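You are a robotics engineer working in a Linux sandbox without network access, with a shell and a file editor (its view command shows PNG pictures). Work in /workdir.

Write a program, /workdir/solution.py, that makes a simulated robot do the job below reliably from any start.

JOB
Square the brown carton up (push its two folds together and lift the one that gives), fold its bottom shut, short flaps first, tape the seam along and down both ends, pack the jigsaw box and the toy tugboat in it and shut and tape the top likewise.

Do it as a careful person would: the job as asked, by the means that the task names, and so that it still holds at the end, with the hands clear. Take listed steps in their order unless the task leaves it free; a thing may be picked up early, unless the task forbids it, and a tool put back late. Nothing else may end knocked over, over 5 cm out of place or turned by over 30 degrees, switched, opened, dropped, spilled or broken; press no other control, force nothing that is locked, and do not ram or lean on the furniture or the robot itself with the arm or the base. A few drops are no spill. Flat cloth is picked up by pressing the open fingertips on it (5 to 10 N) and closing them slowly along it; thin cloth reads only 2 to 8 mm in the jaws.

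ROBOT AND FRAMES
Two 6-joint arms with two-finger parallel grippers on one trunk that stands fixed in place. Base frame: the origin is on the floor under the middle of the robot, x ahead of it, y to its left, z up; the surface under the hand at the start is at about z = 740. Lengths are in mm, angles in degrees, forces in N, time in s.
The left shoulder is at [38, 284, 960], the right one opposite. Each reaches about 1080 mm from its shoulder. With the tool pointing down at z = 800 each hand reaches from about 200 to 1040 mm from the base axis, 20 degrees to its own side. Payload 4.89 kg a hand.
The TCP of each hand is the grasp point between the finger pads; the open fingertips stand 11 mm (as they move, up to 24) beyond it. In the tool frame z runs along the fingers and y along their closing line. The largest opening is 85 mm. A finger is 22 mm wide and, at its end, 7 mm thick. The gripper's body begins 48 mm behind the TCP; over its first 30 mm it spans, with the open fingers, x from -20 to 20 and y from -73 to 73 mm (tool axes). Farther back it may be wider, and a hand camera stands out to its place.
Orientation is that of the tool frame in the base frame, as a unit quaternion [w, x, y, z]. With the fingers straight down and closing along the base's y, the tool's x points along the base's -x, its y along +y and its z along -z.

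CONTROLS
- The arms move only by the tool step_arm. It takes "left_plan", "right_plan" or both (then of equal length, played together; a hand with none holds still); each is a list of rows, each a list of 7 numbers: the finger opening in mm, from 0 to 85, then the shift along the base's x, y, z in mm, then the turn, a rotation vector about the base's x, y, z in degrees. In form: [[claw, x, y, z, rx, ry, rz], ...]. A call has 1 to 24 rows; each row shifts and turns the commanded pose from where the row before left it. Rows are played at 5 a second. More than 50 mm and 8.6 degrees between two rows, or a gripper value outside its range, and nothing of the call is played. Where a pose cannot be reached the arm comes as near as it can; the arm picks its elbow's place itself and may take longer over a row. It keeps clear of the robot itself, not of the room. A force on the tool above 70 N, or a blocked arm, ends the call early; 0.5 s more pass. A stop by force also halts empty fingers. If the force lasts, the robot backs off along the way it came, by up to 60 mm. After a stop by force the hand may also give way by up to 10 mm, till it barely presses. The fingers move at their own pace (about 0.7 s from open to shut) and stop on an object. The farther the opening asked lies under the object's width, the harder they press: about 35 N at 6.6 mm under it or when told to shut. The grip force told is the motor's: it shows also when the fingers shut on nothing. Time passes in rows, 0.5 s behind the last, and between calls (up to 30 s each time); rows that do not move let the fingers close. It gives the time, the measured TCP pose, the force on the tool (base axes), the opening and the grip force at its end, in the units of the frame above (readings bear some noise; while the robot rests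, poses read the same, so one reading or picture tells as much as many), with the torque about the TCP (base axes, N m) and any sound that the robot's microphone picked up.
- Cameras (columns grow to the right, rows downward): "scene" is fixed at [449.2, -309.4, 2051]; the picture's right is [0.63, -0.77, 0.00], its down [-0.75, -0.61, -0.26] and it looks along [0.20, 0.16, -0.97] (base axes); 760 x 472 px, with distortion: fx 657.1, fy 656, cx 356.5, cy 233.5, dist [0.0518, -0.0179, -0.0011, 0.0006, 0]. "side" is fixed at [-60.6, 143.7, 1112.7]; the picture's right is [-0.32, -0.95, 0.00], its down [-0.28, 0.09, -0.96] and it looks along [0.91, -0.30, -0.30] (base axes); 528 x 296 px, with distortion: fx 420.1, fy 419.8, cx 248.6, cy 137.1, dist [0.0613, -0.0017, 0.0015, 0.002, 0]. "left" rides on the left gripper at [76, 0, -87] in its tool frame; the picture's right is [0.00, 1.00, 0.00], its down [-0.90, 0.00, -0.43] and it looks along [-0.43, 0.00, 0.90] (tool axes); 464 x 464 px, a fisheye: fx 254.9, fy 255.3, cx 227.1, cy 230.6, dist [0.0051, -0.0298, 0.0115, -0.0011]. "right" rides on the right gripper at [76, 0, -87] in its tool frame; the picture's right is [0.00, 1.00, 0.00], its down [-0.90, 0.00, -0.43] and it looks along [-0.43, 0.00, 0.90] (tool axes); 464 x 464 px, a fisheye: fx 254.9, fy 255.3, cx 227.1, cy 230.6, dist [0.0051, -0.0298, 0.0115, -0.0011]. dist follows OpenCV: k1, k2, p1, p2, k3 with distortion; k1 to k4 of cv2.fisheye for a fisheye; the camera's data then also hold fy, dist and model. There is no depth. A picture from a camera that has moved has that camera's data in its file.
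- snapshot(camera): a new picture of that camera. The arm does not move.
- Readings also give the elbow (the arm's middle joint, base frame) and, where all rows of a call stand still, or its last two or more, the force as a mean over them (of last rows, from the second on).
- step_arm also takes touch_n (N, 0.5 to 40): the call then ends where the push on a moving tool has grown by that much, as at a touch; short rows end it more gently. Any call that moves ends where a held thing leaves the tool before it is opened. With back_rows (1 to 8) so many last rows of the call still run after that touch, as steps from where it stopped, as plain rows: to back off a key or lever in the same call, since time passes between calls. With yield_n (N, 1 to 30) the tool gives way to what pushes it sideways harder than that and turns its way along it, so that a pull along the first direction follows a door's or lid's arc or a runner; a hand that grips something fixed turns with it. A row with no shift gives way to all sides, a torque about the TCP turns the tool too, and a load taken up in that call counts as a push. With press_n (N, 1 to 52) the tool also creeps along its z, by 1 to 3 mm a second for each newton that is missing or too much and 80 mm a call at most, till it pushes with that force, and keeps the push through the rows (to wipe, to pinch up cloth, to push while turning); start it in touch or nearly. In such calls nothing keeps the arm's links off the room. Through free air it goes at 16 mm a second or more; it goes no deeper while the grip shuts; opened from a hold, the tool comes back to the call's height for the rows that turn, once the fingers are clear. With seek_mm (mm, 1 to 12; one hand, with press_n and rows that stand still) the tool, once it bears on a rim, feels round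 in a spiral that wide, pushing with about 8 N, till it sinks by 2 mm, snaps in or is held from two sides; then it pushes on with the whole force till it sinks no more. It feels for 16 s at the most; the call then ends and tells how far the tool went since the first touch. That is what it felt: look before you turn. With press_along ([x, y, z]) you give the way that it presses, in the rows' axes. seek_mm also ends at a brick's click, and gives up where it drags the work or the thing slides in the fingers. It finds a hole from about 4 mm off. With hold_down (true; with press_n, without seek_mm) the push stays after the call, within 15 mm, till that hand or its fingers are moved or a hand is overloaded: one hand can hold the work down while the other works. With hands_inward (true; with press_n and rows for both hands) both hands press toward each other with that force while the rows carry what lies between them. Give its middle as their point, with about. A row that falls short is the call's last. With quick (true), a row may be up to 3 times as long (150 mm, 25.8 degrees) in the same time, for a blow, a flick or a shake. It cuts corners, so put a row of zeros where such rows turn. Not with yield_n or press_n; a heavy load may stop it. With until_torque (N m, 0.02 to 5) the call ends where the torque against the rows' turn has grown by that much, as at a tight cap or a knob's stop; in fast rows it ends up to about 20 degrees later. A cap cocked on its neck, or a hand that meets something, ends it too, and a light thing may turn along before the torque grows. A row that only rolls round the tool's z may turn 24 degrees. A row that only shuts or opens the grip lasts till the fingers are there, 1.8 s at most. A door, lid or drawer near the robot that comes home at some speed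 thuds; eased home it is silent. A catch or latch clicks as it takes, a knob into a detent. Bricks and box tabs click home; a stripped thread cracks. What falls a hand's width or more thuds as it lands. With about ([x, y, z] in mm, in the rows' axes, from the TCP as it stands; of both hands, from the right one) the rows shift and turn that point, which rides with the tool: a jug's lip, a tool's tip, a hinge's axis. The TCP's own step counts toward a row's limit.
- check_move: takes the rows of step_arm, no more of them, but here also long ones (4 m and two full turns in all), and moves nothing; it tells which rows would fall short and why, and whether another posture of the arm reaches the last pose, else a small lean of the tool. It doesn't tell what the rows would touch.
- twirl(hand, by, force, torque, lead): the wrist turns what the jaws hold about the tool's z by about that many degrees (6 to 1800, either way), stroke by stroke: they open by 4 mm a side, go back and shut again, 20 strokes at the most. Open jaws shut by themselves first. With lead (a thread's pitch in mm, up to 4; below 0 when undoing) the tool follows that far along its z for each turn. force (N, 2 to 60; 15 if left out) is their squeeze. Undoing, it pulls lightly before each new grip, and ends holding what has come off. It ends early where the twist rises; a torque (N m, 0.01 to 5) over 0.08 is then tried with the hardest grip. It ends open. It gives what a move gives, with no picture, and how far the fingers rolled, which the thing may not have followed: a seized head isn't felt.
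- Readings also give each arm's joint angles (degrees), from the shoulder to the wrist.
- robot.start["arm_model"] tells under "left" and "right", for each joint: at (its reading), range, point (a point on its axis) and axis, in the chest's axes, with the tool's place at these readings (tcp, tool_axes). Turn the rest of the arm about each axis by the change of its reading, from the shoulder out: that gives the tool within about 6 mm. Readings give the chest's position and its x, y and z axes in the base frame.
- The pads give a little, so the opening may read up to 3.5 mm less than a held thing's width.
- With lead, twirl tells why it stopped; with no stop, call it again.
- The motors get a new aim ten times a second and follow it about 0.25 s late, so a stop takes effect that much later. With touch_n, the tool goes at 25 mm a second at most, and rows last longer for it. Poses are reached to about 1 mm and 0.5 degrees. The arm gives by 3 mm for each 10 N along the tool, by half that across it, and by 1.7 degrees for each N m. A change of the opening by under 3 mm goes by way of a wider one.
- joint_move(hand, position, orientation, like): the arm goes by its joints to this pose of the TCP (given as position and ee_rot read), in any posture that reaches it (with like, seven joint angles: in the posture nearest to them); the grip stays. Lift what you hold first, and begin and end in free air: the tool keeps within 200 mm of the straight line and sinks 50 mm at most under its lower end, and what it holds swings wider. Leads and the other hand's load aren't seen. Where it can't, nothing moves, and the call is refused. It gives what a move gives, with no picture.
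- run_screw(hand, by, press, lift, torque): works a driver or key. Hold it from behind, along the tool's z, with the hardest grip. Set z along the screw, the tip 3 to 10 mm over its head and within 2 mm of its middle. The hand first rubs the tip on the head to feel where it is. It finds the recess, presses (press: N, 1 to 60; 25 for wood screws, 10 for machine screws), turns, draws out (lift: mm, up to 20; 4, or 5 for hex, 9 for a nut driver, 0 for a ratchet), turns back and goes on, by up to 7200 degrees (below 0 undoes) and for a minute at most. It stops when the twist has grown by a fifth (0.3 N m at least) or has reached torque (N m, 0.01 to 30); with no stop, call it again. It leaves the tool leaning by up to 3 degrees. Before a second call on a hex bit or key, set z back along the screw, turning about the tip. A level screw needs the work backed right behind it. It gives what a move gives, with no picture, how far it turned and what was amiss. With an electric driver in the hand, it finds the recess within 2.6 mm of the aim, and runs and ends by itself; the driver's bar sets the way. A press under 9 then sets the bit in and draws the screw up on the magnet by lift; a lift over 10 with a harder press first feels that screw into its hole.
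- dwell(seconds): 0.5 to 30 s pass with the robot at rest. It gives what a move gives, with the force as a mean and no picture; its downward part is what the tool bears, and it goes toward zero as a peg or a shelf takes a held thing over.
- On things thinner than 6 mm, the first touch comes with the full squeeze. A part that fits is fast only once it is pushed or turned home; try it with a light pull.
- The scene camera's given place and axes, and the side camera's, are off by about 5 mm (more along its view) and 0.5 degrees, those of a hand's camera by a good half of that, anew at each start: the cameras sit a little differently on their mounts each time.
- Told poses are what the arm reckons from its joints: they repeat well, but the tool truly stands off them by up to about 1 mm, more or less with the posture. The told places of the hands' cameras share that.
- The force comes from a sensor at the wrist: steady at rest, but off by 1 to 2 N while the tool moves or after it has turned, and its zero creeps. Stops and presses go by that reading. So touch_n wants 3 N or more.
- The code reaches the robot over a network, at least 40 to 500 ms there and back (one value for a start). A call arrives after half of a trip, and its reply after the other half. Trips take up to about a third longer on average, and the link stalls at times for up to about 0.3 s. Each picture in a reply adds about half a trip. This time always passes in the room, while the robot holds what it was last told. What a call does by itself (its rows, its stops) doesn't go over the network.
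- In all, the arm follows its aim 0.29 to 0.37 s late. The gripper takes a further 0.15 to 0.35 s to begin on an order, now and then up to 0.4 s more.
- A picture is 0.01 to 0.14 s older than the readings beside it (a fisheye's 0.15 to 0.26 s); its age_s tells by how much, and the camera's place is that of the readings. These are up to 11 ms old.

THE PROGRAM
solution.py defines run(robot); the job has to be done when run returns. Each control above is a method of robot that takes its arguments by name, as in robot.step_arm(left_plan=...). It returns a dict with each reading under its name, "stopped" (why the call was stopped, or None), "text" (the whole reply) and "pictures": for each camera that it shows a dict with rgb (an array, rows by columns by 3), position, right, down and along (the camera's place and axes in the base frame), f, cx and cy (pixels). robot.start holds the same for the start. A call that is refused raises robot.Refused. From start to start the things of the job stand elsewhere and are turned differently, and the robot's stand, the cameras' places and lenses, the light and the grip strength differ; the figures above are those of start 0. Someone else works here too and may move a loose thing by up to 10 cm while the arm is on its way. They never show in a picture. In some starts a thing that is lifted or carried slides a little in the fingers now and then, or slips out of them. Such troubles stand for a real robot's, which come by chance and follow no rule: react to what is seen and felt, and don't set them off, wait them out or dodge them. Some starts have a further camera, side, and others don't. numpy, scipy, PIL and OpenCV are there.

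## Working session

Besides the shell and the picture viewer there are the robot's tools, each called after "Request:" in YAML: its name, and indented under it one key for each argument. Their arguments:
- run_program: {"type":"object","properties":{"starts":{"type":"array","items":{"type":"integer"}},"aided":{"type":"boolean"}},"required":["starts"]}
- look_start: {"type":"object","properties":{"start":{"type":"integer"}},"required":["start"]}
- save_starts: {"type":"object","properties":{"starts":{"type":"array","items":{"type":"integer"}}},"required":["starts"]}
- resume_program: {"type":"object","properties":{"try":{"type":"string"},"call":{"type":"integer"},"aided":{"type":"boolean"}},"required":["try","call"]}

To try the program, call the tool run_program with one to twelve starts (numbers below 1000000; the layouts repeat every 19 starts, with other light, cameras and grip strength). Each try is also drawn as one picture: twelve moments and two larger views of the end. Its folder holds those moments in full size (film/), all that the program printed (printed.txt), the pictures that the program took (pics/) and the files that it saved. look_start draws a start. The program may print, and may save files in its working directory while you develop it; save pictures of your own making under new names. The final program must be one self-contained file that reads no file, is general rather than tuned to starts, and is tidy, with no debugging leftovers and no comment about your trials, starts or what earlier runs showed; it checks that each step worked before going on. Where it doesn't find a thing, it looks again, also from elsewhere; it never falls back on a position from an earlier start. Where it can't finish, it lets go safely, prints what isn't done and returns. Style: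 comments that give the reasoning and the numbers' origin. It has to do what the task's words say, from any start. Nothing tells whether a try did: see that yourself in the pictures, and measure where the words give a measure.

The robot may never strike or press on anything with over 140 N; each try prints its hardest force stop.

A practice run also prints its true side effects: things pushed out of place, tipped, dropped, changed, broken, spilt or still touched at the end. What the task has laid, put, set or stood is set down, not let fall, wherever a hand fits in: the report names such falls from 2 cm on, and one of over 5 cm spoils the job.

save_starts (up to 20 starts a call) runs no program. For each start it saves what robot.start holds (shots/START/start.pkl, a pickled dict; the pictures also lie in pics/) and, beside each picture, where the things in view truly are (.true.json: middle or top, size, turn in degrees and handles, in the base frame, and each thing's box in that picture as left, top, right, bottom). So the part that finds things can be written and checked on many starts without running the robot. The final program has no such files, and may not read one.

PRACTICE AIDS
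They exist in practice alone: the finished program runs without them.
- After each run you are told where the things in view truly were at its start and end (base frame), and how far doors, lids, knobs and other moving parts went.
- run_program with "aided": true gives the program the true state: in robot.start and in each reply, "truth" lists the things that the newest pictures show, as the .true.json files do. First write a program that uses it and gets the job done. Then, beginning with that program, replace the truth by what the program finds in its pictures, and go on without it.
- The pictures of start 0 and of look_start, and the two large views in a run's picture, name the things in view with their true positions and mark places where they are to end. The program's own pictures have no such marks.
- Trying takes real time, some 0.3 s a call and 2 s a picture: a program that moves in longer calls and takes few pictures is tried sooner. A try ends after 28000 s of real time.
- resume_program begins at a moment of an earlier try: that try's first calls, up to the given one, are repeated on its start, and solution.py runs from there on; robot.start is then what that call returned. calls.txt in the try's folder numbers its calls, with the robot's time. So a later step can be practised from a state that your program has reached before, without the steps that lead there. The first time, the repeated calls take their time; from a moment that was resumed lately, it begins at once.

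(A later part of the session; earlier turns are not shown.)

Request:
run_program:
  starts: [100,101,102,103,104,105,106,107,108,109,110,111]
  aided: false

```text
start 100: the program ran to its end; ended at 1279 s after 375 calls; force stops 0; side effects: none; picture: runs/051_start100/film.png
truly, at the start (base frame, mm): brown carton middle [586.0, 47.0, 742.0], turned -64.0 degrees; jigsaw box middle [483.0, 217.0, 760.0], turned -177.0 degrees; brown carton inside top [541.0, 25.0, 818.0], turned -64.0 degrees; toy tugboat middle [333.0, 171.0, 763.0], turned -151.0 degrees; brown carton back bottom flap middle [569.0, -129.0, 751.0], turned to 0.0 degrees (shut 90.0, open 0.0); brown carton right bottom flap middle [588.0, -159.0, 744.0], turned to -0.0 degrees (shut 90.0, open 0.0); brown carton back wall middle [653.0, -87.0, 751.0], turned to 178.0 degrees (shut 90.0, open 0.0); brown carton right wall middle [668.0, -119.0, 744.0], turned to 2.0 degrees (shut 90.0, open 0.0); brown carton front bottom flap middle [502.0, 5.0, 742.0], turned to 0.0 degrees (shut 90.0, open 0.0); brown carton left bottom flap middle [490.0, 38.0, 748.0], turned to 0.0 degrees (shut 90.0, open 0.0); brown carton back top flap middle [737.0, -46.0, 751.0], turned to 0.0 degrees (shut 90.0, open 0.0); brown carton left wall middle [570.0, 78.0, 748.0], turned to 2.0 degrees (shut 90.0, open 0.0); brown carton right top flap middle [749.0, -79.0, 744.0], turned to -0.0 degrees (shut 90.0, open 0.0); brown carton front top flap middle [670.0, 89.0, 742.0], turned to 0.0 degrees (shut 90.0, open 0.0); brown carton left top flap middle [651.0, 118.0, 748.0], turned to 0.0 degrees (shut 90.0, open 0.0); leaflet middle [937.0, 202.0, 873.0], turned -48.0 degrees
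truly, at the end (base frame, mm): brown carton middle [568.0, -77.0, 797.0], turned 140.0 degrees; jigsaw box middle [636.0, -36.0, 766.0], turned 51.0 degrees; brown carton inside top [618.0, -18.0, 748.0], turned 140.0 degrees; toy tugboat middle [578.0, 4.0, 770.0], turned 51.0 degrees
truly, parts that move: brown carton back bottom flap turns from 90 (shut) to 0 (open) degrees: 0 at the start, 0 to 90.5 on the way, 90 at the end; brown carton right bottom flap turns from 90 (shut) to 0 (open) degrees: -0 at the start, -0 to 153.6 on the way, 89.7 at the end; brown carton back wall turns from 90 (shut) to 0 (open) degrees: 178 at the start, 50.6 to 178 on the way, 90.8 at the end; brown carton right wall turns from 90 (shut) to 0 (open) degrees: 2 at the start, 2 to 129.4 on the way, 89.2 at the end; brown carton front bottom flap turns from 90 (shut) to 0 (open) degrees: 0 at the start, 0 to 90.6 on the way, 90 at the end; brown carton left bottom flap turns from 90 (shut) to 0 (open) degrees: 0 at the start, 0 to 154.1 on the way, 89.7 at the end; brown carton back top flap turns from 90 (shut) to 0 (open) degrees: 0 at the start, -49 to 90.5 on the way, 90.5 at the end; brown carton left wall turns from 90 (shut) to 0 (open) degrees: 2 at the start, 2 to 129.5 on the way, 89.2 at the end
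The carton is packed and taped.

start 101: the program ran to its end; ended at 32 s after 22 calls; force stops 0; side effects: none; picture: runs/051_start101/film.png
truly, at the start (base frame, mm): brown carton middle [616.0, -41.0, 742.0], turned -61.0 degrees; jigsaw box middle [607.0, 234.0, 760.0], turned -92.0 degrees; brown carton inside top [573.0, -65.0, 818.0], turned -61.0 degrees; toy tugboat middle [473.0, 194.0, 763.0], turned -154.0 degrees; brown carton right bottom flap middle [628.0, -247.0, 744.0], turned to -0.0 degrees (shut 90.0, open 0.0); brown carton right wall middle [706.0, -203.0, 744.0], turned to 2.0 degrees (shut 90.0, open 0.0); brown carton back bottom flap middle [607.0, -218.0, 751.0], turned to 0.0 degrees (shut 90.0, open 0.0); brown carton back wall middle [689.0, -172.0, 751.0], turned to 178.0 degrees (shut 90.0, open 0.0); brown carton right top flap middle [785.0, -159.0, 744.0], turned to -0.0 degrees (shut 90.0, open 0.0); brown carton back top flap middle [771.0, -126.0, 751.0], turned to 0.0 degrees (shut 90.0, open 0.0); brown carton front bottom flap middle [534.0, -87.0, 742.0], turned to 0.0 degrees (shut 90.0, open 0.0); brown carton left bottom flap middle [520.0, -54.0, 748.0], turned to 0.0 degrees (shut 90.0, open 0.0); brown carton left wall middle [599.0, -11.0, 748.0], turned to 2.0 degrees (shut 90.0, open 0.0); brown carton front top flap middle [698.0, 4.0, 742.0], turned to 0.0 degrees (shut 90.0, open 0.0); red tape gun middle [989.0, -237.0, 769.0], turned 31.0 degrees; brown carton left top flap middle [677.0, 33.0, 748.0], turned to 0.0 degrees (shut 90.0, open 0.0)
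truly, at the end (base frame, mm): brown carton middle [616.0, -41.0, 742.0], turned -61.0 degrees; jigsaw box middle [607.0, 234.0, 760.0], turned -92.0 degrees; brown carton inside top [573.0, -65.0, 818.0], turned -61.0 degrees; toy tugboat middle [473.0, 194.0, 763.0], turned -154.0 degrees
truly, parts that move: brown carton right bottom flap turns from 90 (shut) to 0 (open) degrees: -0 at the start, -0 to -0 on the way, -0 at the end; brown carton right wall turns from 90 (shut) to 0 (open) degrees: 2 at the start, 2 to 2 on the way, 2 at the end; brown carton back bottom flap turns from 90 (shut) to 0 (open) degrees: 0 at the start, 0 to 0 on the way, 0 at the end; brown carton back wall turns from 90 (shut) to 0 (open) degrees: 178 at the start, 178 to 178 on the way, 178 at the end; brown carton right top flap turns from 90 (shut) to 0 (open) degrees: -0 at the start, -0 to -0 on the way, -0 at the end; brown carton back top flap turns from 90 (shut) to 0 (open) degrees: 0 at the start, 0 to 0 on the way, 0 at the end; brown carton front bottom flap turns from 90 (shut) to 0 (open) degrees: 0 at the start, 0 to 0 on the way, 0 at the end; brown carton left bottom flap turns from 90 (shut) to 0 (open) degrees: 0 at the start, 0 to 0 on the way, 0 at the end
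Trouble while trying to find the things: can't find the leaflet.
Trouble while trying to find the things: can't find the leaflet.
Trouble while trying to find the things: can't find the leaflet.
Trouble while trying to find the things: can't find the leaflet.
Not done: find the things; bring them within reach; square the carton up; stand it bottom up; set it straight; fold the short bottom flaps; fold the long bottom flaps; tape the bottom; tip the carton on its side; tip it upright; spread its top flaps; pack the jigsaw box; pack the toy tugboat; fold the short top flaps; fold the long top flaps; tape the top; put the tape gun back; take the hands away.

start 102: the program ran to its end; ended at 1664 s after 477 calls; force stops 0; side effects: none; picture: runs/051_start102/film.png
truly, at the start (base frame, mm): brown carton middle [638.0, -37.0, 742.0], turned -57.0 degrees; jigsaw box middle [509.0, 171.0, 760.0], turned 177.0 degrees; brown carton inside top [596.0, -64.0, 818.0], turned -57.0 degrees; toy tugboat middle [419.0, 18.0, 763.0], turned -71.0 degrees; brown carton back bottom flap middle [640.0, -214.0, 751.0], turned to 0.0 degrees (shut 90.0, open 0.0); brown carton right bottom flap middle [662.0, -241.0, 744.0], turned to -0.0 degrees (shut 90.0, open 0.0); brown carton back wall middle [719.0, -163.0, 751.0], turned to 178.0 degrees (shut 90.0, open 0.0); brown carton right wall middle [738.0, -193.0, 744.0], turned to 2.0 degrees (shut 90.0, open 0.0); brown carton left top flap middle [695.0, 41.0, 748.0], turned to 0.0 degrees (shut 90.0, open 0.0); brown carton front bottom flap middle [559.0, -88.0, 742.0], turned to 0.0 degrees (shut 90.0, open 0.0); brown carton left wall middle [619.0, -7.0, 748.0], turned to 2.0 degrees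 (shut 90.0, open 0.0); brown carton left bottom flap middle [543.0, -56.0, 748.0], turned to 0.0 degrees (shut 90.0, open 0.0); brown carton front top flap middle [717.0, 14.0, 742.0], turned to 0.0 degrees (shut 90.0, open 0.0); brown carton back top flap middle [798.0, -112.0, 751.0], turned to 0.0 degrees (shut 90.0, open 0.0); brown carton right top flap middle [814.0, -144.0, 744.0], turned to -0.0 degrees (shut 90.0, open 0.0); leaflet middle [986.0, 103.0, 873.0], turned -48.0 degrees
truly, at the end (base frame, mm): brown carton middle [660.0, -175.0, 797.0], turned 170.0 degrees; jigsaw box middle [698.0, -105.0, 766.0], turned -100.0 degrees; brown carton inside top [674.0, -99.0, 748.0], turned 170.0 degrees; toy tugboat middle [630.0, -96.0, 770.0], turned 82.0 degrees
truly, parts that move: brown carton back bottom flap turns from 90 (shut) to 0 (open) degrees: 0 at the start, 0 to 90.5 on the way, 90 at the end; brown carton right bottom flap turns from 90 (shut) to 0 (open) degrees: -0 at the start, -0 to 154.5 on the way, 89.7 at the end; brown carton back wall turns from 90 (shut) to 0 (open) degrees: 178 at the start, 48.9 to 178 on the way, 91.1 at the end; brown carton right wall turns from 90 (shut) to 0 (open) degrees: 2 at the start, 2 to 131.1 on the way, 88.9 at the end; brown carton left top flap turns from 90 (shut) to 0 (open) degrees: 0 at the start, 0 to 155.3 on the way, 94.6 at the end; brown carton front bottom flap turns from 90 (shut) to 0 (open) degrees: 0 at the start, 0 to 90.5 on the way, 90 at the end; brown carton left wall turns from 90 (shut) to 0 (open) degrees: 2 at the start, 2 to 131.1 on the way, 88.9 at the end; brown carton left bottom flap turns from 90 (shut) to 0 (open) degrees: 0 at the start, 0 to 153.6 on the way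, 89.7 at the end
Trouble while trying to tape the top: the right hand lost what it held.
The gun has slipped from the fingers.
Trouble while trying to tape the top: the right hand lost what it held.
The gun has slipped from the fingers.
The carton is packed and taped.

start 103: the program ran to its end; ended at 1341 s after 413 calls; force stops 0; side effects: none; picture: runs/051_start103/film.png
truly, at the start (base frame, mm): brown carton middle [831.0, -176.0, 742.0], turned -98.0 degrees; jigsaw box middle [991.0, 71.0, 760.0], turned -72.0 degrees; brown carton inside top [782.0, -170.0, 818.0], turned -98.0 degrees; toy tugboat middle [817.0, 134.0, 763.0], turned 53.0 degrees; brown carton back bottom flap middle [718.0, -312.0, 751.0], turned to 0.0 degrees (shut 90.0, open 0.0); brown carton right bottom flap middle [717.0, -347.0, 744.0], turned to -0.0 degrees (shut 90.0, open 0.0); brown carton back wall middle [811.0, -325.0, 751.0], turned to 178.0 degrees (shut 90.0, open 0.0); brown carton right wall middle [806.0, -360.0, 744.0], turned to 2.0 degrees (shut 90.0, open 0.0); brown carton front bottom flap middle [738.0, -164.0, 742.0], turned to 0.0 degrees (shut 90.0, open 0.0); brown carton left bottom flap middle [747.0, -129.0, 748.0], turned to 0.0 degrees (shut 90.0, open 0.0); brown carton left wall middle [836.0, -142.0, 748.0], turned to 2.0 degrees (shut 90.0, open 0.0); brown carton right top flap middle [895.0, -372.0, 744.0], turned to -0.0 degrees (shut 90.0, open 0.0); brown carton back top flap middle [904.0, -338.0, 751.0], turned to 0.0 degrees (shut 90.0, open 0.0)
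truly, at the end (base frame, mm): brown carton middle [726.0, -280.0, 797.0], turned 170.0 degrees; jigsaw box middle [764.0, -209.0, 766.0], turned -100.0 degrees; brown carton inside top [739.0, -204.0, 748.0], turned 170.0 degrees; toy tugboat middle [697.0, -187.0, 770.0], turned -98.0 degrees
truly, parts that move: brown carton back bottom flap turns from 90 (shut) to 0 (open) degrees: 0 at the start, 0 to 90.5 on the way, 90 at the end; brown carton right bottom flap turns from 90 (shut) to 0 (open) degrees: -0 at the start, -0 to 153.8 on the way, 89.7 at the end; brown carton back wall turns from 90 (shut) to 0 (open) degrees: 178 at the start, 51.5 to 178 on the way, 90.8 at the end; brown carton right wall turns from 90 (shut) to 0 (open) degrees: 2 at the start, 2 to 128.5 on the way, 89.2 at the end; brown carton front bottom flap turns from 90 (shut) to 0 (open) degrees: 0 at the start, 0 to 90.5 on the way, 90 at the end; brown carton left bottom flap turns from 90 (shut) to 0 (open) degrees: 0 at the start, 0 to 153.6 on the way, 89.7 at the end; brown carton left wall turns from 90 (shut) to 0 (open) degrees: 2 at the start, 2 to 128.5 on the way, 89.2 at the end; brown carton right top flap turns from 90 (shut) to 0 (open) degrees: -0 at the start, -1.5 to 151.8 on the way, 93.1 at the end
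The carton is packed and taped.

start 104: the program ran to its end; ended at 1720 s after 532 calls; force stops 0; side effects: none; picture: runs/051_start104/film.png
truly, at the start (base frame, mm): brown carton middle [597.0, 40.0, 742.0], turned -61.0 degrees; jigsaw box middle [399.0, 195.0, 760.0], turned 5.0 degrees; brown carton inside top [553.0, 16.0, 818.0], turned -61.0 degrees; toy tugboat middle [388.0, 19.0, 763.0], turned -87.0 degrees; brown carton back bottom flap middle [587.0, -137.0, 751.0], turned to 0.0 degrees (shut 90.0, open 0.0); brown carton right bottom flap middle [607.0, -165.0, 744.0], turned to -0.0 degrees (shut 90.0, open 0.0); brown carton back wall middle [669.0, -91.0, 751.0], turned to 178.0 degrees (shut 90.0, open 0.0); brown carton right wall middle [686.0, -122.0, 744.0], turned to 2.0 degrees (shut 90.0, open 0.0); brown carton front bottom flap middle [514.0, -5.0, 742.0], turned to 0.0 degrees (shut 90.0, open 0.0); brown carton left bottom flap middle [501.0, 27.0, 748.0], turned to 0.0 degrees (shut 90.0, open 0.0); brown carton left wall middle [580.0, 71.0, 748.0], turned to 2.0 degrees (shut 90.0, open 0.0); brown carton back top flap middle [751.0, -46.0, 751.0], turned to 0.0 degrees (shut 90.0, open 0.0); brown carton right top flap middle [765.0, -78.0, 744.0], turned to -0.0 degrees (shut 90.0, open 0.0); brown carton front top flap middle [679.0, 86.0, 742.0], turned to 0.0 degrees (shut 90.0, open 0.0); brown carton left top flap middle [658.0, 114.0, 748.0], turned to 0.0 degrees (shut 90.0, open 0.0)
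truly, at the end (base frame, mm): brown carton middle [631.0, -101.0, 797.0], turned 171.0 degrees; jigsaw box middle [668.0, -29.0, 766.0], turned -98.0 degrees; brown carton inside top [643.0, -25.0, 748.0], turned 171.0 degrees; toy tugboat middle [599.0, -26.0, 770.0], turned 84.0 degrees
truly, parts that move: brown carton back bottom flap turns from 90 (shut) to 0 (open) degrees: 0 at the start, 0 to 90.5 on the way, 90 at the end; brown carton right bottom flap turns from 90 (shut) to 0 (open) degrees: -0 at the start, -0 to 154.6 on the way, 89.7 at the end; brown carton back wall turns from 90 (shut) to 0 (open) degrees: 178 at the start, 51 to 178 on the way, 91.3 at the end; brown carton right wall turns from 90 (shut) to 0 (open) degrees: 2 at the start, 2 to 129 on the way, 88.7 at the end; brown carton front bottom flap turns from 90 (shut) to 0 (open) degrees: 0 at the start, 0 to 90.5 on the way, 90 at the end; brown carton left bottom flap turns from 90 (shut) to 0 (open) degrees: 0 at the start, 0 to 154.7 on the way, 89.7 at the end; brown carton left wall turns from 90 (shut) to 0 (open) degrees: 2 at the start, 2 to 129 on the way, 88.7 at the end; brown carton back top flap turns from 90 (shut) to 0 (open) degrees: 0 at the start, -49.6 to 90.5 on the way, 90.5 at the end
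Trouble while trying to tape the bottom: the right hand lost what it held.
The gun has slipped from the fingers.
Trouble while trying to put the tape gun back: the right hand isn't holding the gun.
Trouble while trying to put the tape gun back: the right hand isn't holding the gun.
Trouble while trying to put the tape gun back: the right hand isn't holding the gun.
Trouble while trying to put the tape gun back: the right hand isn't holding the gun.
Not done: put the tape gun back; take the hands away.

start 105: the program ran to its end; ended at 1523 s after 420 calls; force stops 0; side effects: none; picture: runs/051_start105/film.png
truly, at the start (base frame, mm): jigsaw box middle [780.0, 145.0, 760.0], turned 20.0 degrees; brown carton inside top [727.0, -105.0, 818.0], turned -80.0 degrees; toy tugboat middle [649.0, 126.0, 763.0], turned -88.0 degrees; brown carton back bottom flap middle [711.0, -261.0, 751.0], turned to 0.0 degrees (shut 90.0, open 0.0); brown carton right bottom flap middle [721.0, -295.0, 744.0], turned to -0.0 degrees (shut 90.0, open 0.0); brown carton back wall middle [803.0, -244.0, 751.0], turned to 178.0 degrees (shut 90.0, open 0.0); brown carton right wall middle [809.0, -279.0, 744.0], turned to 2.0 degrees (shut 90.0, open 0.0); brown carton front bottom flap middle [684.0, -113.0, 742.0], turned to 0.0 degrees (shut 90.0, open 0.0); brown carton right top flap middle [898.0, -262.0, 744.0], turned to -0.0 degrees (shut 90.0, open 0.0); brown carton back top flap middle [895.0, -227.0, 751.0], turned to 0.0 degrees (shut 90.0, open 0.0); brown carton left bottom flap middle [681.0, -78.0, 748.0], turned to 0.0 degrees (shut 90.0, open 0.0); brown carton left wall middle [770.0, -62.0, 748.0], turned to 2.0 degrees (shut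 90.0, open 0.0); brown carton front top flap middle [869.0, -80.0, 742.0], turned to 0.0 degrees (shut 90.0, open 0.0); brown carton left top flap middle [858.0, -46.0, 748.0], turned to 0.0 degrees (shut 90.0, open 0.0)
truly, at the end (base frame, mm): brown carton middle [731.0, -242.0, 797.0], turned 170.0 degrees; jigsaw box middle [767.0, -171.0, 766.0], turned 80.0 degrees; brown carton inside top [744.0, -167.0, 748.0], turned 170.0 degrees; toy tugboat middle [701.0, -153.0, 770.0], turned -99.0 degrees
truly, parts that move: brown carton back bottom flap turns from 90 (shut) to 0 (open) degrees: 0 at the start, 0 to 90.5 on the way, 90 at the end; brown carton right bottom flap turns from 90 (shut) to 0 (open) degrees: -0 at the start, -0 to 154.9 on the way, 89.7 at the end; brown carton back wall turns from 90 (shut) to 0 (open) degrees: 178 at the start, 49.5 to 178 on the way, 91.3 at the end; brown carton right wall turns from 90 (shut) to 0 (open) degrees: 2 at the start, 2 to 130.5 on the way, 88.7 at the end; brown carton front bottom flap turns from 90 (shut) to 0 (open) degrees: 0 at the start, 0 to 90.6 on the way, 90 at the end; brown carton right top flap turns from 90 (shut) to 0 (open) degrees: -0 at the start, -1.5 to 154.2 on the way, 93.6 at the end; brown carton back top flap turns from 90 (shut) to 0 (open) degrees: 0 at the start, -49.8 to 90.5 on the way, 90.5 at the end; brown carton left bottom flap turns from 90 (shut) to 0 (open) degrees: 0 at the start, 0 to 155.3 on the way, 89.7 at the end
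The carton is packed and taped.

start 106: the program ran to its end; ended at 1636 s after 450 calls; force stops 0; side effects: none; picture: runs/051_start106/film.png
truly, at the start (base frame, mm): brown carton middle [711.0, -189.0, 742.0], turned -71.0 degrees; jigsaw box middle [736.0, 123.0, 760.0], turned -7.0 degrees; brown carton inside top [664.0, -205.0, 818.0], turned -71.0 degrees; toy tugboat middle [413.0, -9.0, 763.0], turned 92.0 degrees; brown carton back bottom flap middle [670.0, -361.0, 751.0], turned to 0.0 degrees (shut 90.0, open 0.0); brown carton front bottom flap middle [622.0, -219.0, 742.0], turned to 0.0 degrees (shut 90.0, open 0.0); brown carton left bottom flap middle [615.0, -185.0, 748.0], turned to 0.0 degrees (shut 90.0, open 0.0); brown carton right bottom flap middle [685.0, -393.0, 744.0], turned to -0.0 degrees (shut 90.0, open 0.0); brown carton back wall middle [759.0, -331.0, 751.0], turned to 178.0 degrees (shut 90.0, open 0.0); brown carton left wall middle [700.0, -156.0, 748.0], turned to 2.0 degrees (shut 90.0, open 0.0); brown carton right wall middle [771.0, -364.0, 744.0], turned to 2.0 degrees (shut 90.0, open 0.0); brown carton back top flap middle [848.0, -301.0, 751.0], turned to 0.0 degrees (shut 90.0, open 0.0); brown carton front top flap middle [800.0, -159.0, 742.0], turned to 0.0 degrees (shut 90.0, open 0.0); brown carton left top flap middle [785.0, -127.0, 748.0], turned to 0.0 degrees (shut 90.0, open 0.0); brown carton right top flap middle [856.0, -335.0, 744.0], turned to -0.0 degrees (shut 90.0, open 0.0)
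truly, at the end (base frame, mm): brown carton middle [726.0, -265.0, 853.0], turned 80.0 degrees; jigsaw box middle [736.0, 123.0, 760.0], turned -7.0 degrees; brown carton inside top [787.0, -198.0, 856.0], turned 80.0 degrees; toy tugboat middle [413.0, -9.0, 763.0], turned 92.0 degrees
truly, parts that move: brown carton back bottom flap turns from 90 (shut) to 0 (open) degrees: 0 at the start, 0 to 90.4 on the way, 90.3 at the end; brown carton front bottom flap turns from 90 (shut) to 0 (open) degrees: 0 at the start, 0 to 90.5 on the way, 90.4 at the end; brown carton left bottom flap turns from 90 (shut) to 0 (open) degrees: 0 at the start, -0.4 to 154 on the way, 92.3 at the end; brown carton right bottom flap turns from 90 (shut) to 0 (open) degrees: -0 at the start, -0 to 152.8 on the way, 91.6 at the end; brown carton back wall turns from 90 (shut) to 0 (open) degrees: 178 at the start, 51 to 178 on the way, 91.6 at the end; brown carton left wall turns from 90 (shut) to 0 (open) degrees: 2 at the start, 2 to 129 on the way, 88.4 at the end; brown carton right wall turns from 90 (shut) to 0 (open) degrees: 2 at the start, 2 to 129 on the way, 88.4 at the end; brown carton back top flap turns from 90 (shut) to 0 (open) degrees: 0 at the start, 0 to 1.7 on the way, 0.9 at the end
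Trouble while trying to tip it upright: can't get a good look at the carton.
Trouble while trying to tip it upright: can't get a good look at the carton.
Trouble while trying to tip it upright: can't get a good look at the carton.
Trouble while trying to tip it upright: can't get a good look at the carton.
Not done: tip it upright; spread its top flaps; pack the jigsaw box; pack the toy tugboat; fold the short top flaps; fold the long top flaps; tape the top; put the tape gun back; take the hands away.

start 107: the program ran to its end; ended at 1245 s after 373 calls; force stops 0; side effects: none; picture: runs/051_start107/film.png
truly, at the start (base frame, mm): brown carton middle [695.0, -32.0, 742.0], turned -82.0 degrees; jigsaw box middle [454.0, 114.0, 760.0], turned 7.0 degrees; brown carton inside top [646.0, -39.0, 818.0], turned -82.0 degrees; toy tugboat middle [387.0, -49.0, 763.0], turned -42.0 degrees; brown carton back wall middle [715.0, -181.0, 751.0], turned to 178.0 degrees (shut 90.0, open 0.0); brown carton right wall middle [720.0, -216.0, 744.0], turned to 2.0 degrees (shut 90.0, open 0.0); brown carton right bottom flap middle [631.0, -228.0, 744.0], turned to -0.0 degrees (shut 90.0, open 0.0); brown carton back bottom flap middle [622.0, -194.0, 751.0], turned to 0.0 degrees (shut 90.0, open 0.0); brown carton right top flap middle [809.0, -203.0, 744.0], turned to -0.0 degrees (shut 90.0, open 0.0); brown carton back top flap middle [808.0, -168.0, 751.0], turned to 0.0 degrees (shut 90.0, open 0.0); brown carton front bottom flap middle [602.0, -45.0, 742.0], turned to 0.0 degrees (shut 90.0, open 0.0); brown carton front top flap middle [788.0, -19.0, 742.0], turned to 0.0 degrees (shut 90.0, open 0.0); brown carton left wall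 middle [690.0, 2.0, 748.0], turned to 2.0 degrees (shut 90.0, open 0.0); brown carton left bottom flap middle [601.0, -10.0, 748.0], turned to 0.0 degrees (shut 90.0, open 0.0); brown carton left top flap middle [779.0, 15.0, 748.0], turned to 0.0 degrees (shut 90.0, open 0.0); red tape gun middle [968.0, -417.0, 769.0], turned 65.0 degrees
truly, at the end (base frame, mm): brown carton middle [662.0, -181.0, 797.0], turned 169.0 degrees; jigsaw box middle [701.0, -112.0, 766.0], turned -99.0 degrees; brown carton inside top [676.0, -105.0, 748.0], turned 169.0 degrees; toy tugboat middle [634.0, -92.0, 770.0], turned -100.0 degrees
truly, parts that move: brown carton back wall turns from 90 (shut) to 0 (open) degrees: 178 at the start, 49.6 to 178 on the way, 91 at the end; brown carton right wall turns from 90 (shut) to 0 (open) degrees: 2 at the start, 2 to 130.4 on the way, 89 at the end; brown carton right bottom flap turns from 90 (shut) to 0 (open) degrees: -0 at the start, -0.1 to 154.5 on the way, 89.7 at the end; brown carton back bottom flap turns from 90 (shut) to 0 (open) degrees: 0 at the start, 0 to 90.5 on the way, 90 at the end; brown carton right top flap turns from 90 (shut) to 0 (open) degrees: -0 at the start, -1.5 to 153.5 on the way, 93.4 at the end; brown carton back top flap turns from 90 (shut) to 0 (open) degrees: 0 at the start, -47.7 to 90.5 on the way, 90.5 at the end; brown carton front bottom flap turns from 90 (shut) to 0 (open) degrees: 0 at the start, 0 to 90.6 on the way, 90 at the end; brown carton front top flap turns from 90 (shut) to 0 (open) degrees: 0 at the start, -48.5 to 90.6 on the way, 90.5 at the end
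The carton is packed and taped.

start 108: the program ran to its end; ended at 1337 s after 396 calls; force stops 0; side effects: none; picture: runs/051_start108/film.png
truly, at the start (base frame, mm): brown carton middle [620.0, -59.0, 742.0], turned -63.0 degrees; jigsaw box middle [621.0, 142.0, 760.0], turned -150.0 degrees; brown carton inside top [576.0, -81.0, 818.0], turned -63.0 degrees; toy tugboat middle [435.0, 99.0, 763.0], turned -113.0 degrees; brown carton right bottom flap middle [623.0, -265.0, 744.0], turned to -0.0 degrees (shut 90.0, open 0.0); brown carton right wall middle [703.0, -224.0, 744.0], turned to 2.0 degrees (shut 90.0, open 0.0); brown carton back bottom flap middle [604.0, -235.0, 751.0], turned to 0.0 degrees (shut 90.0, open 0.0); brown carton back wall middle [688.0, -193.0, 751.0], turned to 178.0 degrees (shut 90.0, open 0.0); brown carton right top flap middle [784.0, -184.0, 744.0], turned to -0.0 degrees (shut 90.0, open 0.0); brown carton back top flap middle [771.0, -151.0, 751.0], turned to 0.0 degrees (shut 90.0, open 0.0); brown carton front bottom flap middle [536.0, -101.0, 742.0], turned to 0.0 degrees (shut 90.0, open 0.0); brown carton left bottom flap middle [524.0, -68.0, 748.0], turned to 0.0 degrees (shut 90.0, open 0.0); brown carton left wall middle [604.0, -28.0, 748.0], turned to 2.0 degrees (shut 90.0, open 0.0); brown carton front top flap middle [704.0, -17.0, 742.0], turned to 0.0 degrees (shut 90.0, open 0.0); brown carton left top flap middle [685.0, 13.0, 748.0], turned to 0.0 degrees (shut 90.0, open 0.0); leaflet middle [986.0, 103.0, 873.0], turned -48.0 degrees
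truly, at the end (base frame, mm): brown carton middle [601.0, -201.0, 797.0], turned 150.0 degrees; jigsaw box middle [662.0, -146.0, 766.0], turned -118.0 degrees; brown carton inside top [639.0, -134.0, 748.0], turned 150.0 degrees; toy tugboat middle [596.0, -121.0, 770.0], turned 61.0 degrees
truly, parts that move: brown carton right bottom flap turns from 90 (shut) to 0 (open) degrees: -0 at the start, -0 to 155.1 on the way, 89.7 at the end; brown carton right wall turns from 90 (shut) to 0 (open) degrees: 2 at the start, 2 to 129 on the way, 89.3 at the end; brown carton back bottom flap turns from 90 (shut) to 0 (open) degrees: 0 at the start, 0 to 90.6 on the way, 90 at the end; brown carton back wall turns from 90 (shut) to 0 (open) degrees: 178 at the start, 51 to 178 on the way, 90.7 at the end; brown carton right top flap turns from 90 (shut) to 0 (open) degrees: -0 at the start, -1.5 to 153.6 on the way, 93.4 at the end; brown carton back top flap turns from 90 (shut) to 0 (open) degrees: 0 at the start, -49.4 to 90.5 on the way, 90.5 at the end; brown carton front bottom flap turns from 90 (shut) to 0 (open) degrees: 0 at the start, 0 to 90.6 on the way, 90 at the end; brown carton left bottom flap turns from 90 (shut) to 0 (open) degrees: 0 at the start, 0 to 154.9 on the way, 89.7 at the end
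The carton is packed and taped.

start 109: the program ran to its end; ended at 1478 s after 340 calls; force stops 0; side effects: none; picture: runs/051_start109/film.png
truly, at the start (base frame, mm): brown carton middle [573.0, 72.0, 742.0], turned -34.0 degrees; jigsaw box middle [561.0, 296.0, 760.0], turned -10.0 degrees; brown carton inside top [546.0, 31.0, 818.0], turned -34.0 degrees; toy tugboat middle [328.0, 158.0, 763.0], turned -134.0 degrees; brown carton back bottom flap middle [645.0, -90.0, 751.0], turned to 0.0 degrees (shut 90.0, open 0.0); brown carton right bottom flap middle [676.0, -106.0, 744.0], turned to -0.0 degrees (shut 90.0, open 0.0); brown carton front bottom flap middle [521.0, -6.0, 742.0], turned to 0.0 degrees (shut 90.0, open 0.0); brown carton left bottom flap middle [494.0, 17.0, 748.0], turned to 0.0 degrees (shut 90.0, open 0.0); brown carton back wall middle [698.0, -12.0, 751.0], turned to 178.0 degrees (shut 90.0, open 0.0); brown carton right wall middle [727.0, -32.0, 744.0], turned to 2.0 degrees (shut 90.0, open 0.0); brown carton left wall middle [544.0, 92.0, 748.0], turned to 2.0 degrees (shut 90.0, open 0.0); brown carton left top flap middle [595.0, 166.0, 748.0], turned to 0.0 degrees (shut 90.0, open 0.0); brown carton back top flap middle [750.0, 66.0, 751.0], turned to 0.0 degrees (shut 90.0, open 0.0); brown carton right top flap middle [777.0, 43.0, 744.0], turned to -0.0 degrees (shut 90.0, open 0.0); brown carton front top flap middle [626.0, 150.0, 742.0], turned to 0.0 degrees (shut 90.0, open 0.0)
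truly, at the end (base frame, mm): brown carton middle [553.0, 71.0, 742.0], turned -76.0 degrees; jigsaw box middle [561.0, 296.0, 760.0], turned -10.0 degrees; brown carton inside top [505.0, 58.0, 818.0], turned -76.0 degrees; toy tugboat middle [328.0, 158.0, 763.0], turned -134.0 degrees; brown carton left bottom flap middle [446.0, 126.0, 812.0], turned to 0.0 degrees (shut 90.0, open 0.0); brown carton left wall middle [533.0, 148.0, 812.0], turned to 64.6 degrees (shut 90.0, open 0.0); brown carton left top flap middle [620.0, 170.0, 812.0], turned to 0.0 degrees (shut 90.0, open 0.0)
truly, parts that move: brown carton back bottom flap turns from 90 (shut) to 0 (open) degrees: 0 at the start, 0 to 0 on the way, 0 at the end; brown carton right bottom flap turns from 90 (shut) to 0 (open) degrees: -0 at the start, -0 to 0.2 on the way, 0.1 at the end; brown carton front bottom flap turns from 90 (shut) to 0 (open) degrees: 0 at the start, 0 to 1.2 on the way, 1.2 at the end; brown carton left bottom flap turns from 90 (shut) to 0 (open) degrees: 0 at the start, 0 to 0 on the way, 0 at the end; brown carton back wall turns from 90 (shut) to 0 (open) degrees: 178 at the start, 50.3 to 178 on the way, 115.4 at the end; brown carton right wall turns from 90 (shut) to 0 (open) degrees: 2 at the start, 2 to 129.7 on the way, 64.6 at the end; brown carton left wall turns from 90 (shut) to 0 (open) degrees: 2 at the start, 2 to 129.7 on the way, 64.6 at the end; brown carton left top flap turns from 90 (shut) to 0 (open) degrees: 0 at the start, 0 to 0 on the way, 0 at the end
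Trouble while trying to set it straight: can't get a good look at the carton.
Trouble while trying to set it straight: can't find the carton.
Trouble while trying to set it straight: can't find the carton.
Trouble while trying to set it straight: can't find the carton.
Not done: set it straight; fold the short bottom flaps; fold the long bottom flaps; tape the bottom; tip the carton on its side; tip it upright; spread its top flaps; pack the jigsaw box; pack the toy tugboat; fold the short top flaps; fold the long top flaps; tape the top; put the tape gun back; take the hands away.

start 110: the program ran to its end; ended at 1228 s after 378 calls; force stops 0; side effects: none; picture: runs/051_start110/film.png
truly, at the start (base frame, mm): brown carton middle [644.0, -16.0, 742.0], turned -51.0 degrees; jigsaw box middle [680.0, 201.0, 760.0], turned 172.0 degrees; brown carton inside top [605.0, -47.0, 818.0], turned -51.0 degrees; toy tugboat middle [459.0, 199.0, 763.0], turned 88.0 degrees; brown carton back bottom flap middle [665.0, -191.0, 751.0], turned to 0.0 degrees (shut 90.0, open 0.0); brown carton right bottom flap middle [690.0, -216.0, 744.0], turned to -0.0 degrees (shut 90.0, open 0.0); brown carton back wall middle [738.0, -133.0, 751.0], turned to 178.0 degrees (shut 90.0, open 0.0); brown carton right wall middle [760.0, -160.0, 744.0], turned to 2.0 degrees (shut 90.0, open 0.0); brown carton front bottom flap middle [571.0, -75.0, 742.0], turned to 0.0 degrees (shut 90.0, open 0.0); brown carton left bottom flap middle [552.0, -45.0, 748.0], turned to 0.0 degrees (shut 90.0, open 0.0); brown carton back top flap middle [811.0, -74.0, 751.0], turned to 0.0 degrees (shut 90.0, open 0.0); brown carton right top flap middle [830.0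, -104.0, 744.0], turned to -0.0 degrees (shut 90.0, open 0.0); brown carton left wall middle [622.0, 11.0, 748.0], turned to 2.0 degrees (shut 90.0, open 0.0); brown carton front top flap middle [717.0, 43.0, 742.0], turned to 0.0 degrees (shut 90.0, open 0.0); brown carton left top flap middle [692.0, 68.0, 748.0], turned to 0.0 degrees (shut 90.0, open 0.0); red tape gun middle [963.0, -325.0, 769.0], turned 57.0 degrees
truly, at the end (base frame, mm): brown carton middle [648.0, -145.0, 797.0], turned 159.0 degrees; jigsaw box middle [699.0, -84.0, 766.0], turned 71.0 degrees; brown carton inside top [676.0, -74.0, 748.0], turned 159.0 degrees; toy tugboat middle [633.0, -65.0, 770.0], turned 72.0 degrees
truly, parts that move: brown carton back bottom flap turns from 90 (shut) to 0 (open) degrees: 0 at the start, 0 to 90.5 on the way, 90 at the end; brown carton right bottom flap turns from 90 (shut) to 0 (open) degrees: -0 at the start, -0 to 153.6 on the way, 89.7 at the end; brown carton back wall turns from 90 (shut) to 0 (open) degrees: 178 at the start, 51.4 to 178 on the way, 90.8 at the end; brown carton right wall turns from 90 (shut) to 0 (open) degrees: 2 at the start, 2 to 128.6 on the way, 89.2 at the end; brown carton front bottom flap turns from 90 (shut) to 0 (open) degrees: 0 at the start, 0 to 90.6 on the way, 90 at the end; brown carton left bottom flap turns from 90 (shut) to 0 (open) degrees: 0 at the start, 0 to 153.9 on the way, 89.7 at the end; brown carton back top flap turns from 90 (shut) to 0 (open) degrees: 0 at the start, -48.4 to 90.5 on the way, 90.5 at the end; brown carton right top flap turns from 90 (shut) to 0 (open) degrees: -0 at the start, -1.5 to 153.5 on the way, 93.7 at the end
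The carton is packed and taped.

start 111: the program ran to its end; ended at 1494 s after 464 calls; force stops 0; side effects: none; picture: runs/051_start111/film.png
truly, at the start (base frame, mm): brown carton middle [676.0, 45.0, 742.0], turned -6.0 degrees; jigsaw box middle [417.0, 43.0, 760.0], turned -28.0 degrees; brown carton inside top [671.0, -5.0, 818.0], turned -6.0 degrees; toy tugboat middle [356.0, -67.0, 763.0], turned -118.0 degrees; leaflet middle [766.0, 416.0, 873.0], turned -3.0 degrees; brown carton left bottom flap middle [631.0, -41.0, 748.0], turned to 0.0 degrees (shut 90.0, open 0.0); brown carton front bottom flap middle [666.0, -49.0, 742.0], turned to 0.0 degrees (shut 90.0, open 0.0); brown carton left top flap middle [651.0, 138.0, 748.0], turned to 0.0 degrees (shut 90.0, open 0.0); brown carton front top flap middle [686.0, 138.0, 742.0], turned to 0.0 degrees (shut 90.0, open 0.0); brown carton back bottom flap middle [815.0, -65.0, 751.0], turned to 0.0 degrees (shut 90.0, open 0.0); brown carton left wall middle [641.0, 48.0, 748.0], turned to 2.0 degrees (shut 90.0, open 0.0); brown carton right bottom flap middle [850.0, -65.0, 744.0], turned to -0.0 degrees (shut 90.0, open 0.0); brown carton back top flap middle [835.0, 122.0, 751.0], turned to 0.0 degrees (shut 90.0, open 0.0); brown carton back wall middle [825.0, 28.0, 751.0], turned to 178.0 degrees (shut 90.0, open 0.0)
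truly, at the end (base frame, mm): brown carton middle [657.0, -67.0, 797.0], turned 167.0 degrees; jigsaw box middle [700.0, 5.0, 766.0], turned 79.0 degrees; brown carton inside top [674.0, 8.0, 748.0], turned 167.0 degrees; toy tugboat middle [630.0, 10.0, 770.0], turned 79.0 degrees
truly, parts that move: brown carton left bottom flap turns from 90 (shut) to 0 (open) degrees: 0 at the start, -0.1 to 152.4 on the way, 89.7 at the end; brown carton front bottom flap turns from 90 (shut) to 0 (open) degrees: 0 at the start, 0 to 90.4 on the way, 90 at the end; brown carton left top flap turns from 90 (shut) to 0 (open) degrees: 0 at the start, 0 to 156.5 on the way, 95.1 at the end; brown carton front top flap turns from 90 (shut) to 0 (open) degrees: 0 at the start, -48.9 to 90.6 on the way, 90.5 at the end; brown carton back bottom flap turns from 90 (shut) to 0 (open) degrees: 0 at the start, 0 to 90.5 on the way, 90 at the end; brown carton left wall turns from 90 (shut) to 0 (open) degrees: 2 at the start, 2 to 128.4 on the way, 88.9 at the end; brown carton right bottom flap turns from 90 (shut) to 0 (open) degrees: -0 at the start, -0.1 to 153.9 on the way, 89.7 at the end; brown carton back top flap turns from 90 (shut) to 0 (open) degrees: 0 at the start, -48.3 to 90.5 on the way, 90.5 at the end
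The carton is packed and taped.
```

```bash
cd /workdir/runs; ls -d 05*; for d in 051_*; do echo "== $d $(ls $d/pics | wc -l)"; cat $d/printed.txt | cut -c1-200; done
```

```text
050_start54
051_start100
051_start101
051_start102
051_start103
051_start104
051_start105
051_start106
051_start107
051_start108
051_start109
051_start110
051_start111
== 051_start100 114
The carton is packed and taped.
== 051_start101 16
Trouble while trying to find the things: can't find the leaflet.
Trouble while trying to find the things: can't find the leaflet.
Trouble while trying to find the things: can't find the leaflet.
Trouble while trying to find the things: can't find the leaflet.
Not done: find the things; bring them within reach; square the carton up; stand it bottom up; set it straight; fold the short bottom flaps; fold the long bottom flaps; tape the bottom; tip the carton 
== 051_start102 142
Trouble while trying to tape the top: the right hand lost what it held.
The gun has slipped from the fingers.
Trouble while trying to tape the top: the right hand lost what it held.
The gun has slipped from the fingers.
The carton is packed and taped.
== 051_start103 132
The carton is packed and taped.
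== 051_start104 148
Trouble while trying to tape the bottom: the right hand lost what it held.
The gun has slipped from the fingers.
Trouble while trying to put the tape gun back: the right hand isn't holding the gun.
Trouble while trying to put the tape gun back: the right hand isn't holding the gun.
Trouble while trying to put the tape gun back: the right hand isn't holding the gun.
Trouble while trying to put the tape gun back: the right hand isn't holding the gun.
Not done: put the tape gun back; take the hands away.
== 051_start105 124
The carton is packed and taped.
== 051_start106 166
Trouble while trying to tip it upright: can't get a good look at the carton.
Trouble while trying to tip it upright: can't get a good look at the carton.
Trouble while trying to tip it upright: can't get a good look at the carton.
Trouble while trying to tip it upright: can't get a good look at the carton.
Not done: tip it upright; spread its top flaps; pack the jigsaw box; pack the toy tugboat; fold the short top flaps; fold the long top flaps; tape the top; put the tape gun back; take the hands away.
== 051_start107 114
The carton is packed and taped.
== 051_start108 126
The carton is packed and taped.
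== 051_start109 118
Trouble while trying to set it straight: can't get a good look at the carton.
Trouble while trying to set it straight: can't find the carton.
Trouble while trying to set it straight: can't find the carton.
Trouble while trying to set it straight: can't find the carton.
Not done: set it straight; fold the short bottom flaps; fold the long bottom flaps; tape the bottom; tip the carton on its side; tip it upright; spread its top flaps; pack the jigsaw box; pack the toy
== 051_start110 118
The carton is packed and taped.
== 051_start111 156
The carton is packed and taped.
```

```bash
cd /workdir/dev; for s in 101 106 109 104; do echo $s; ls ../runs/051_start$s/pics | grep png | sed 's/.png//' | tr '\n' ' '; echo; done; cat ../runs/051_start106/pics/$(ls ../runs/051_start106/pics | grep left.json | tail -1) | tr -d ' \n'; cat rd.py; cat cam.py | head -30
```

```text
101
000_left 000_right 000_scene 000_side 005_scene 011_scene 017_scene 023_scene 
106
000_left 000_right 000_scene 000_side 005_scene 013_left 017_left 030_right 034_right 040_left 041_right 044_left 045_right 074_right 079_left 080_right 103_right 108_left 109_right 128_right 134_left 135_right 145_left 146_right 158_left 168_right 172_right 177_right 219_right 233_left 237_left 238_right 252_left 253_right 262_right 266_left 267_right 276_right 281_left 282_right 290_right 295_left 296_right 304_right 315_right 319_left 320_right 329_right 333_left 334_right 343_right 347_left 348_right 357_right 361_left 362_right 371_right 381_right 386_left 387_right 395_right 399_left 400_right 409_right 413_left 414_right 423_right 427_left 428_right 436_right 448_right 452_left 453_right 462_right 466_left 467_right 475_right 479_left 480_right 489_right 493_left 494_right 502_right 
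109
000_left 000_right 000_scene 000_side 005_scene 010_left 014_left 025_right 029_right 035_left 036_right 039_left 040_right 067_left 072_left 073_right 097_left 105_right 110_scene 115_left 123_right 132_right 140_left 148_left 154_left 161_right 166_scene 169_left 176_right 184_right 192_left 199_left 208_left 214_right 219_scene 223_left 231_right 239_right 246_left 253_left 261_right 272_left 279_right 283_scene 287_left 294_right 302_right 309_left 316_left 323_right 335_left 341_right 346_scene 350_left 357_right 365_right 372_left 378_left 386_right 
104
000_left 000_right 000_scene 000_side 005_scene 011_left 015_left 026_right 030_right 034_left 035_right 038_left 039_right 065_left 070_left 071_right 093_left 098_left 099_right 117_right 123_left 124_right 134_left 135_right 147_left 158_right 161_right 167_right 219_right 228_left 238_right 241_right 246_right 254_left 263_right 266_right 272_right 315_right 320_right 329_left 333_left 334_right 348_left 349_right 368_right 371_left 372_right 381_left 385_left 391_left 398_left 402_left 406_left 412_left 419_left 424_left 425_right 435_left 436_right 447_left 455_right 459_right 465_right 505_right 510_right 520_left 529_right 532_right 546_right 549_right 563_right 566_right 579_right 582_right 
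{"position":[732.8,52.4,992.0],"right":[0.2911,-0.0554,0.9551],"down":[-0.8891,-0.3844,0.2488],"along":[0.3534,-0.9215,-0.1611],"f":254.9,"cx":227.1,"cy":230.6,"fy":255.3,"dist":[0.0051,-0.0298,0.0115,-0.0011],"model":"fisheye","age_s":0.233}import glob,os
def rundirs(x=None):
    "x: None (all of the latest), '36' or '36.2'"
    if x is None: x=os.path.basename(sorted(glob.glob('/workdir/runs/*'))[-1])[:3]
    n,_,s=str(x).partition('.')
    return sorted(glob.glob(f'/workdir/runs/{int(n):03d}_'+(f'start{s}' if s else '*')),key=lambda p:(len(p),p))
import numpy as np, cv2, json, pickle
def project(p, P):
    P=np.asarray(P,float); d=P-np.asarray(p['position'])
    x=d@np.asarray(p['right']); y=d@np.asarray(p['down']); z=d@np.asarray(p['along'])
    k=p.get('dist',[0]*5)
    if p.get('model')=='fisheye':
        r=np.hypot(x,y)+1e-9; th=np.arctan2(r,z)
        td=th*(1+k[0]*th**2+k[1]*th**4+k[2]*th**6+k[3]*th**8)
        a=x/r*td; b=y/r*td
    else:
        z=np.maximum(z,1e-3)
        a0=x/z;b0=y/z;r2=a0*a0+b0*b0
        g=1+k[0]*r2+k[1]*r2*r2+k[4]*r2**3
        a=a0*g+2*k[2]*a0*b0+k[3]*(r2+2*a0*a0); b=b0*g+k[2]*(r2+2*b0*b0)+2*k[3]*a0*b0
    return np.stack([p['f']*a+p['cx'],p.get('fy',p['f'])*b+p['cy']],-1)
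def ray(p,uv):
    uv=np.asarray(uv,float).reshape(-1,1,2)
    K=np.array([[p['f'],0,p['cx']],[0,p.get('fy',p['f']),p['cy']],[0,0,1]])
    if p.get('model')=='fisheye': n=cv2.fisheye.undistortPoints(uv,K,np.array(p['dist'],float))
    else: n=cv2.undistortPoints(uv,K,np.array(p['dist'],float))
    n=n.reshape(-1,2)
    d=n[:,:1]*np.asarray(p['right'])+n[:,1:]*np.asarray(p['down'])+np.asarray(p['along'])
    return d/np.linalg.norm(d,axis=1,keepdims=True)
def onplane(p,uv,z):
    d=ray(p,uv); o=np.asarray(p['position']); return o+d*((z-o[2])/d[:,2])[:,None]
def warp(p,origin,eu,ev,nu,nv):
    u,v=np.meshgrid(np.arange(nu),np.arange(nv))
    P=np.asarray(origin,float)+u[...,None]*np.asarray(eu,float)+v[...,None]*np.asarray(ev,float)
    m=project(p,P).astype(np.float32)
    return cv2.remap(p['rgb'],m[...,0],m[...,1],cv2.INTER_CUBIC)
```

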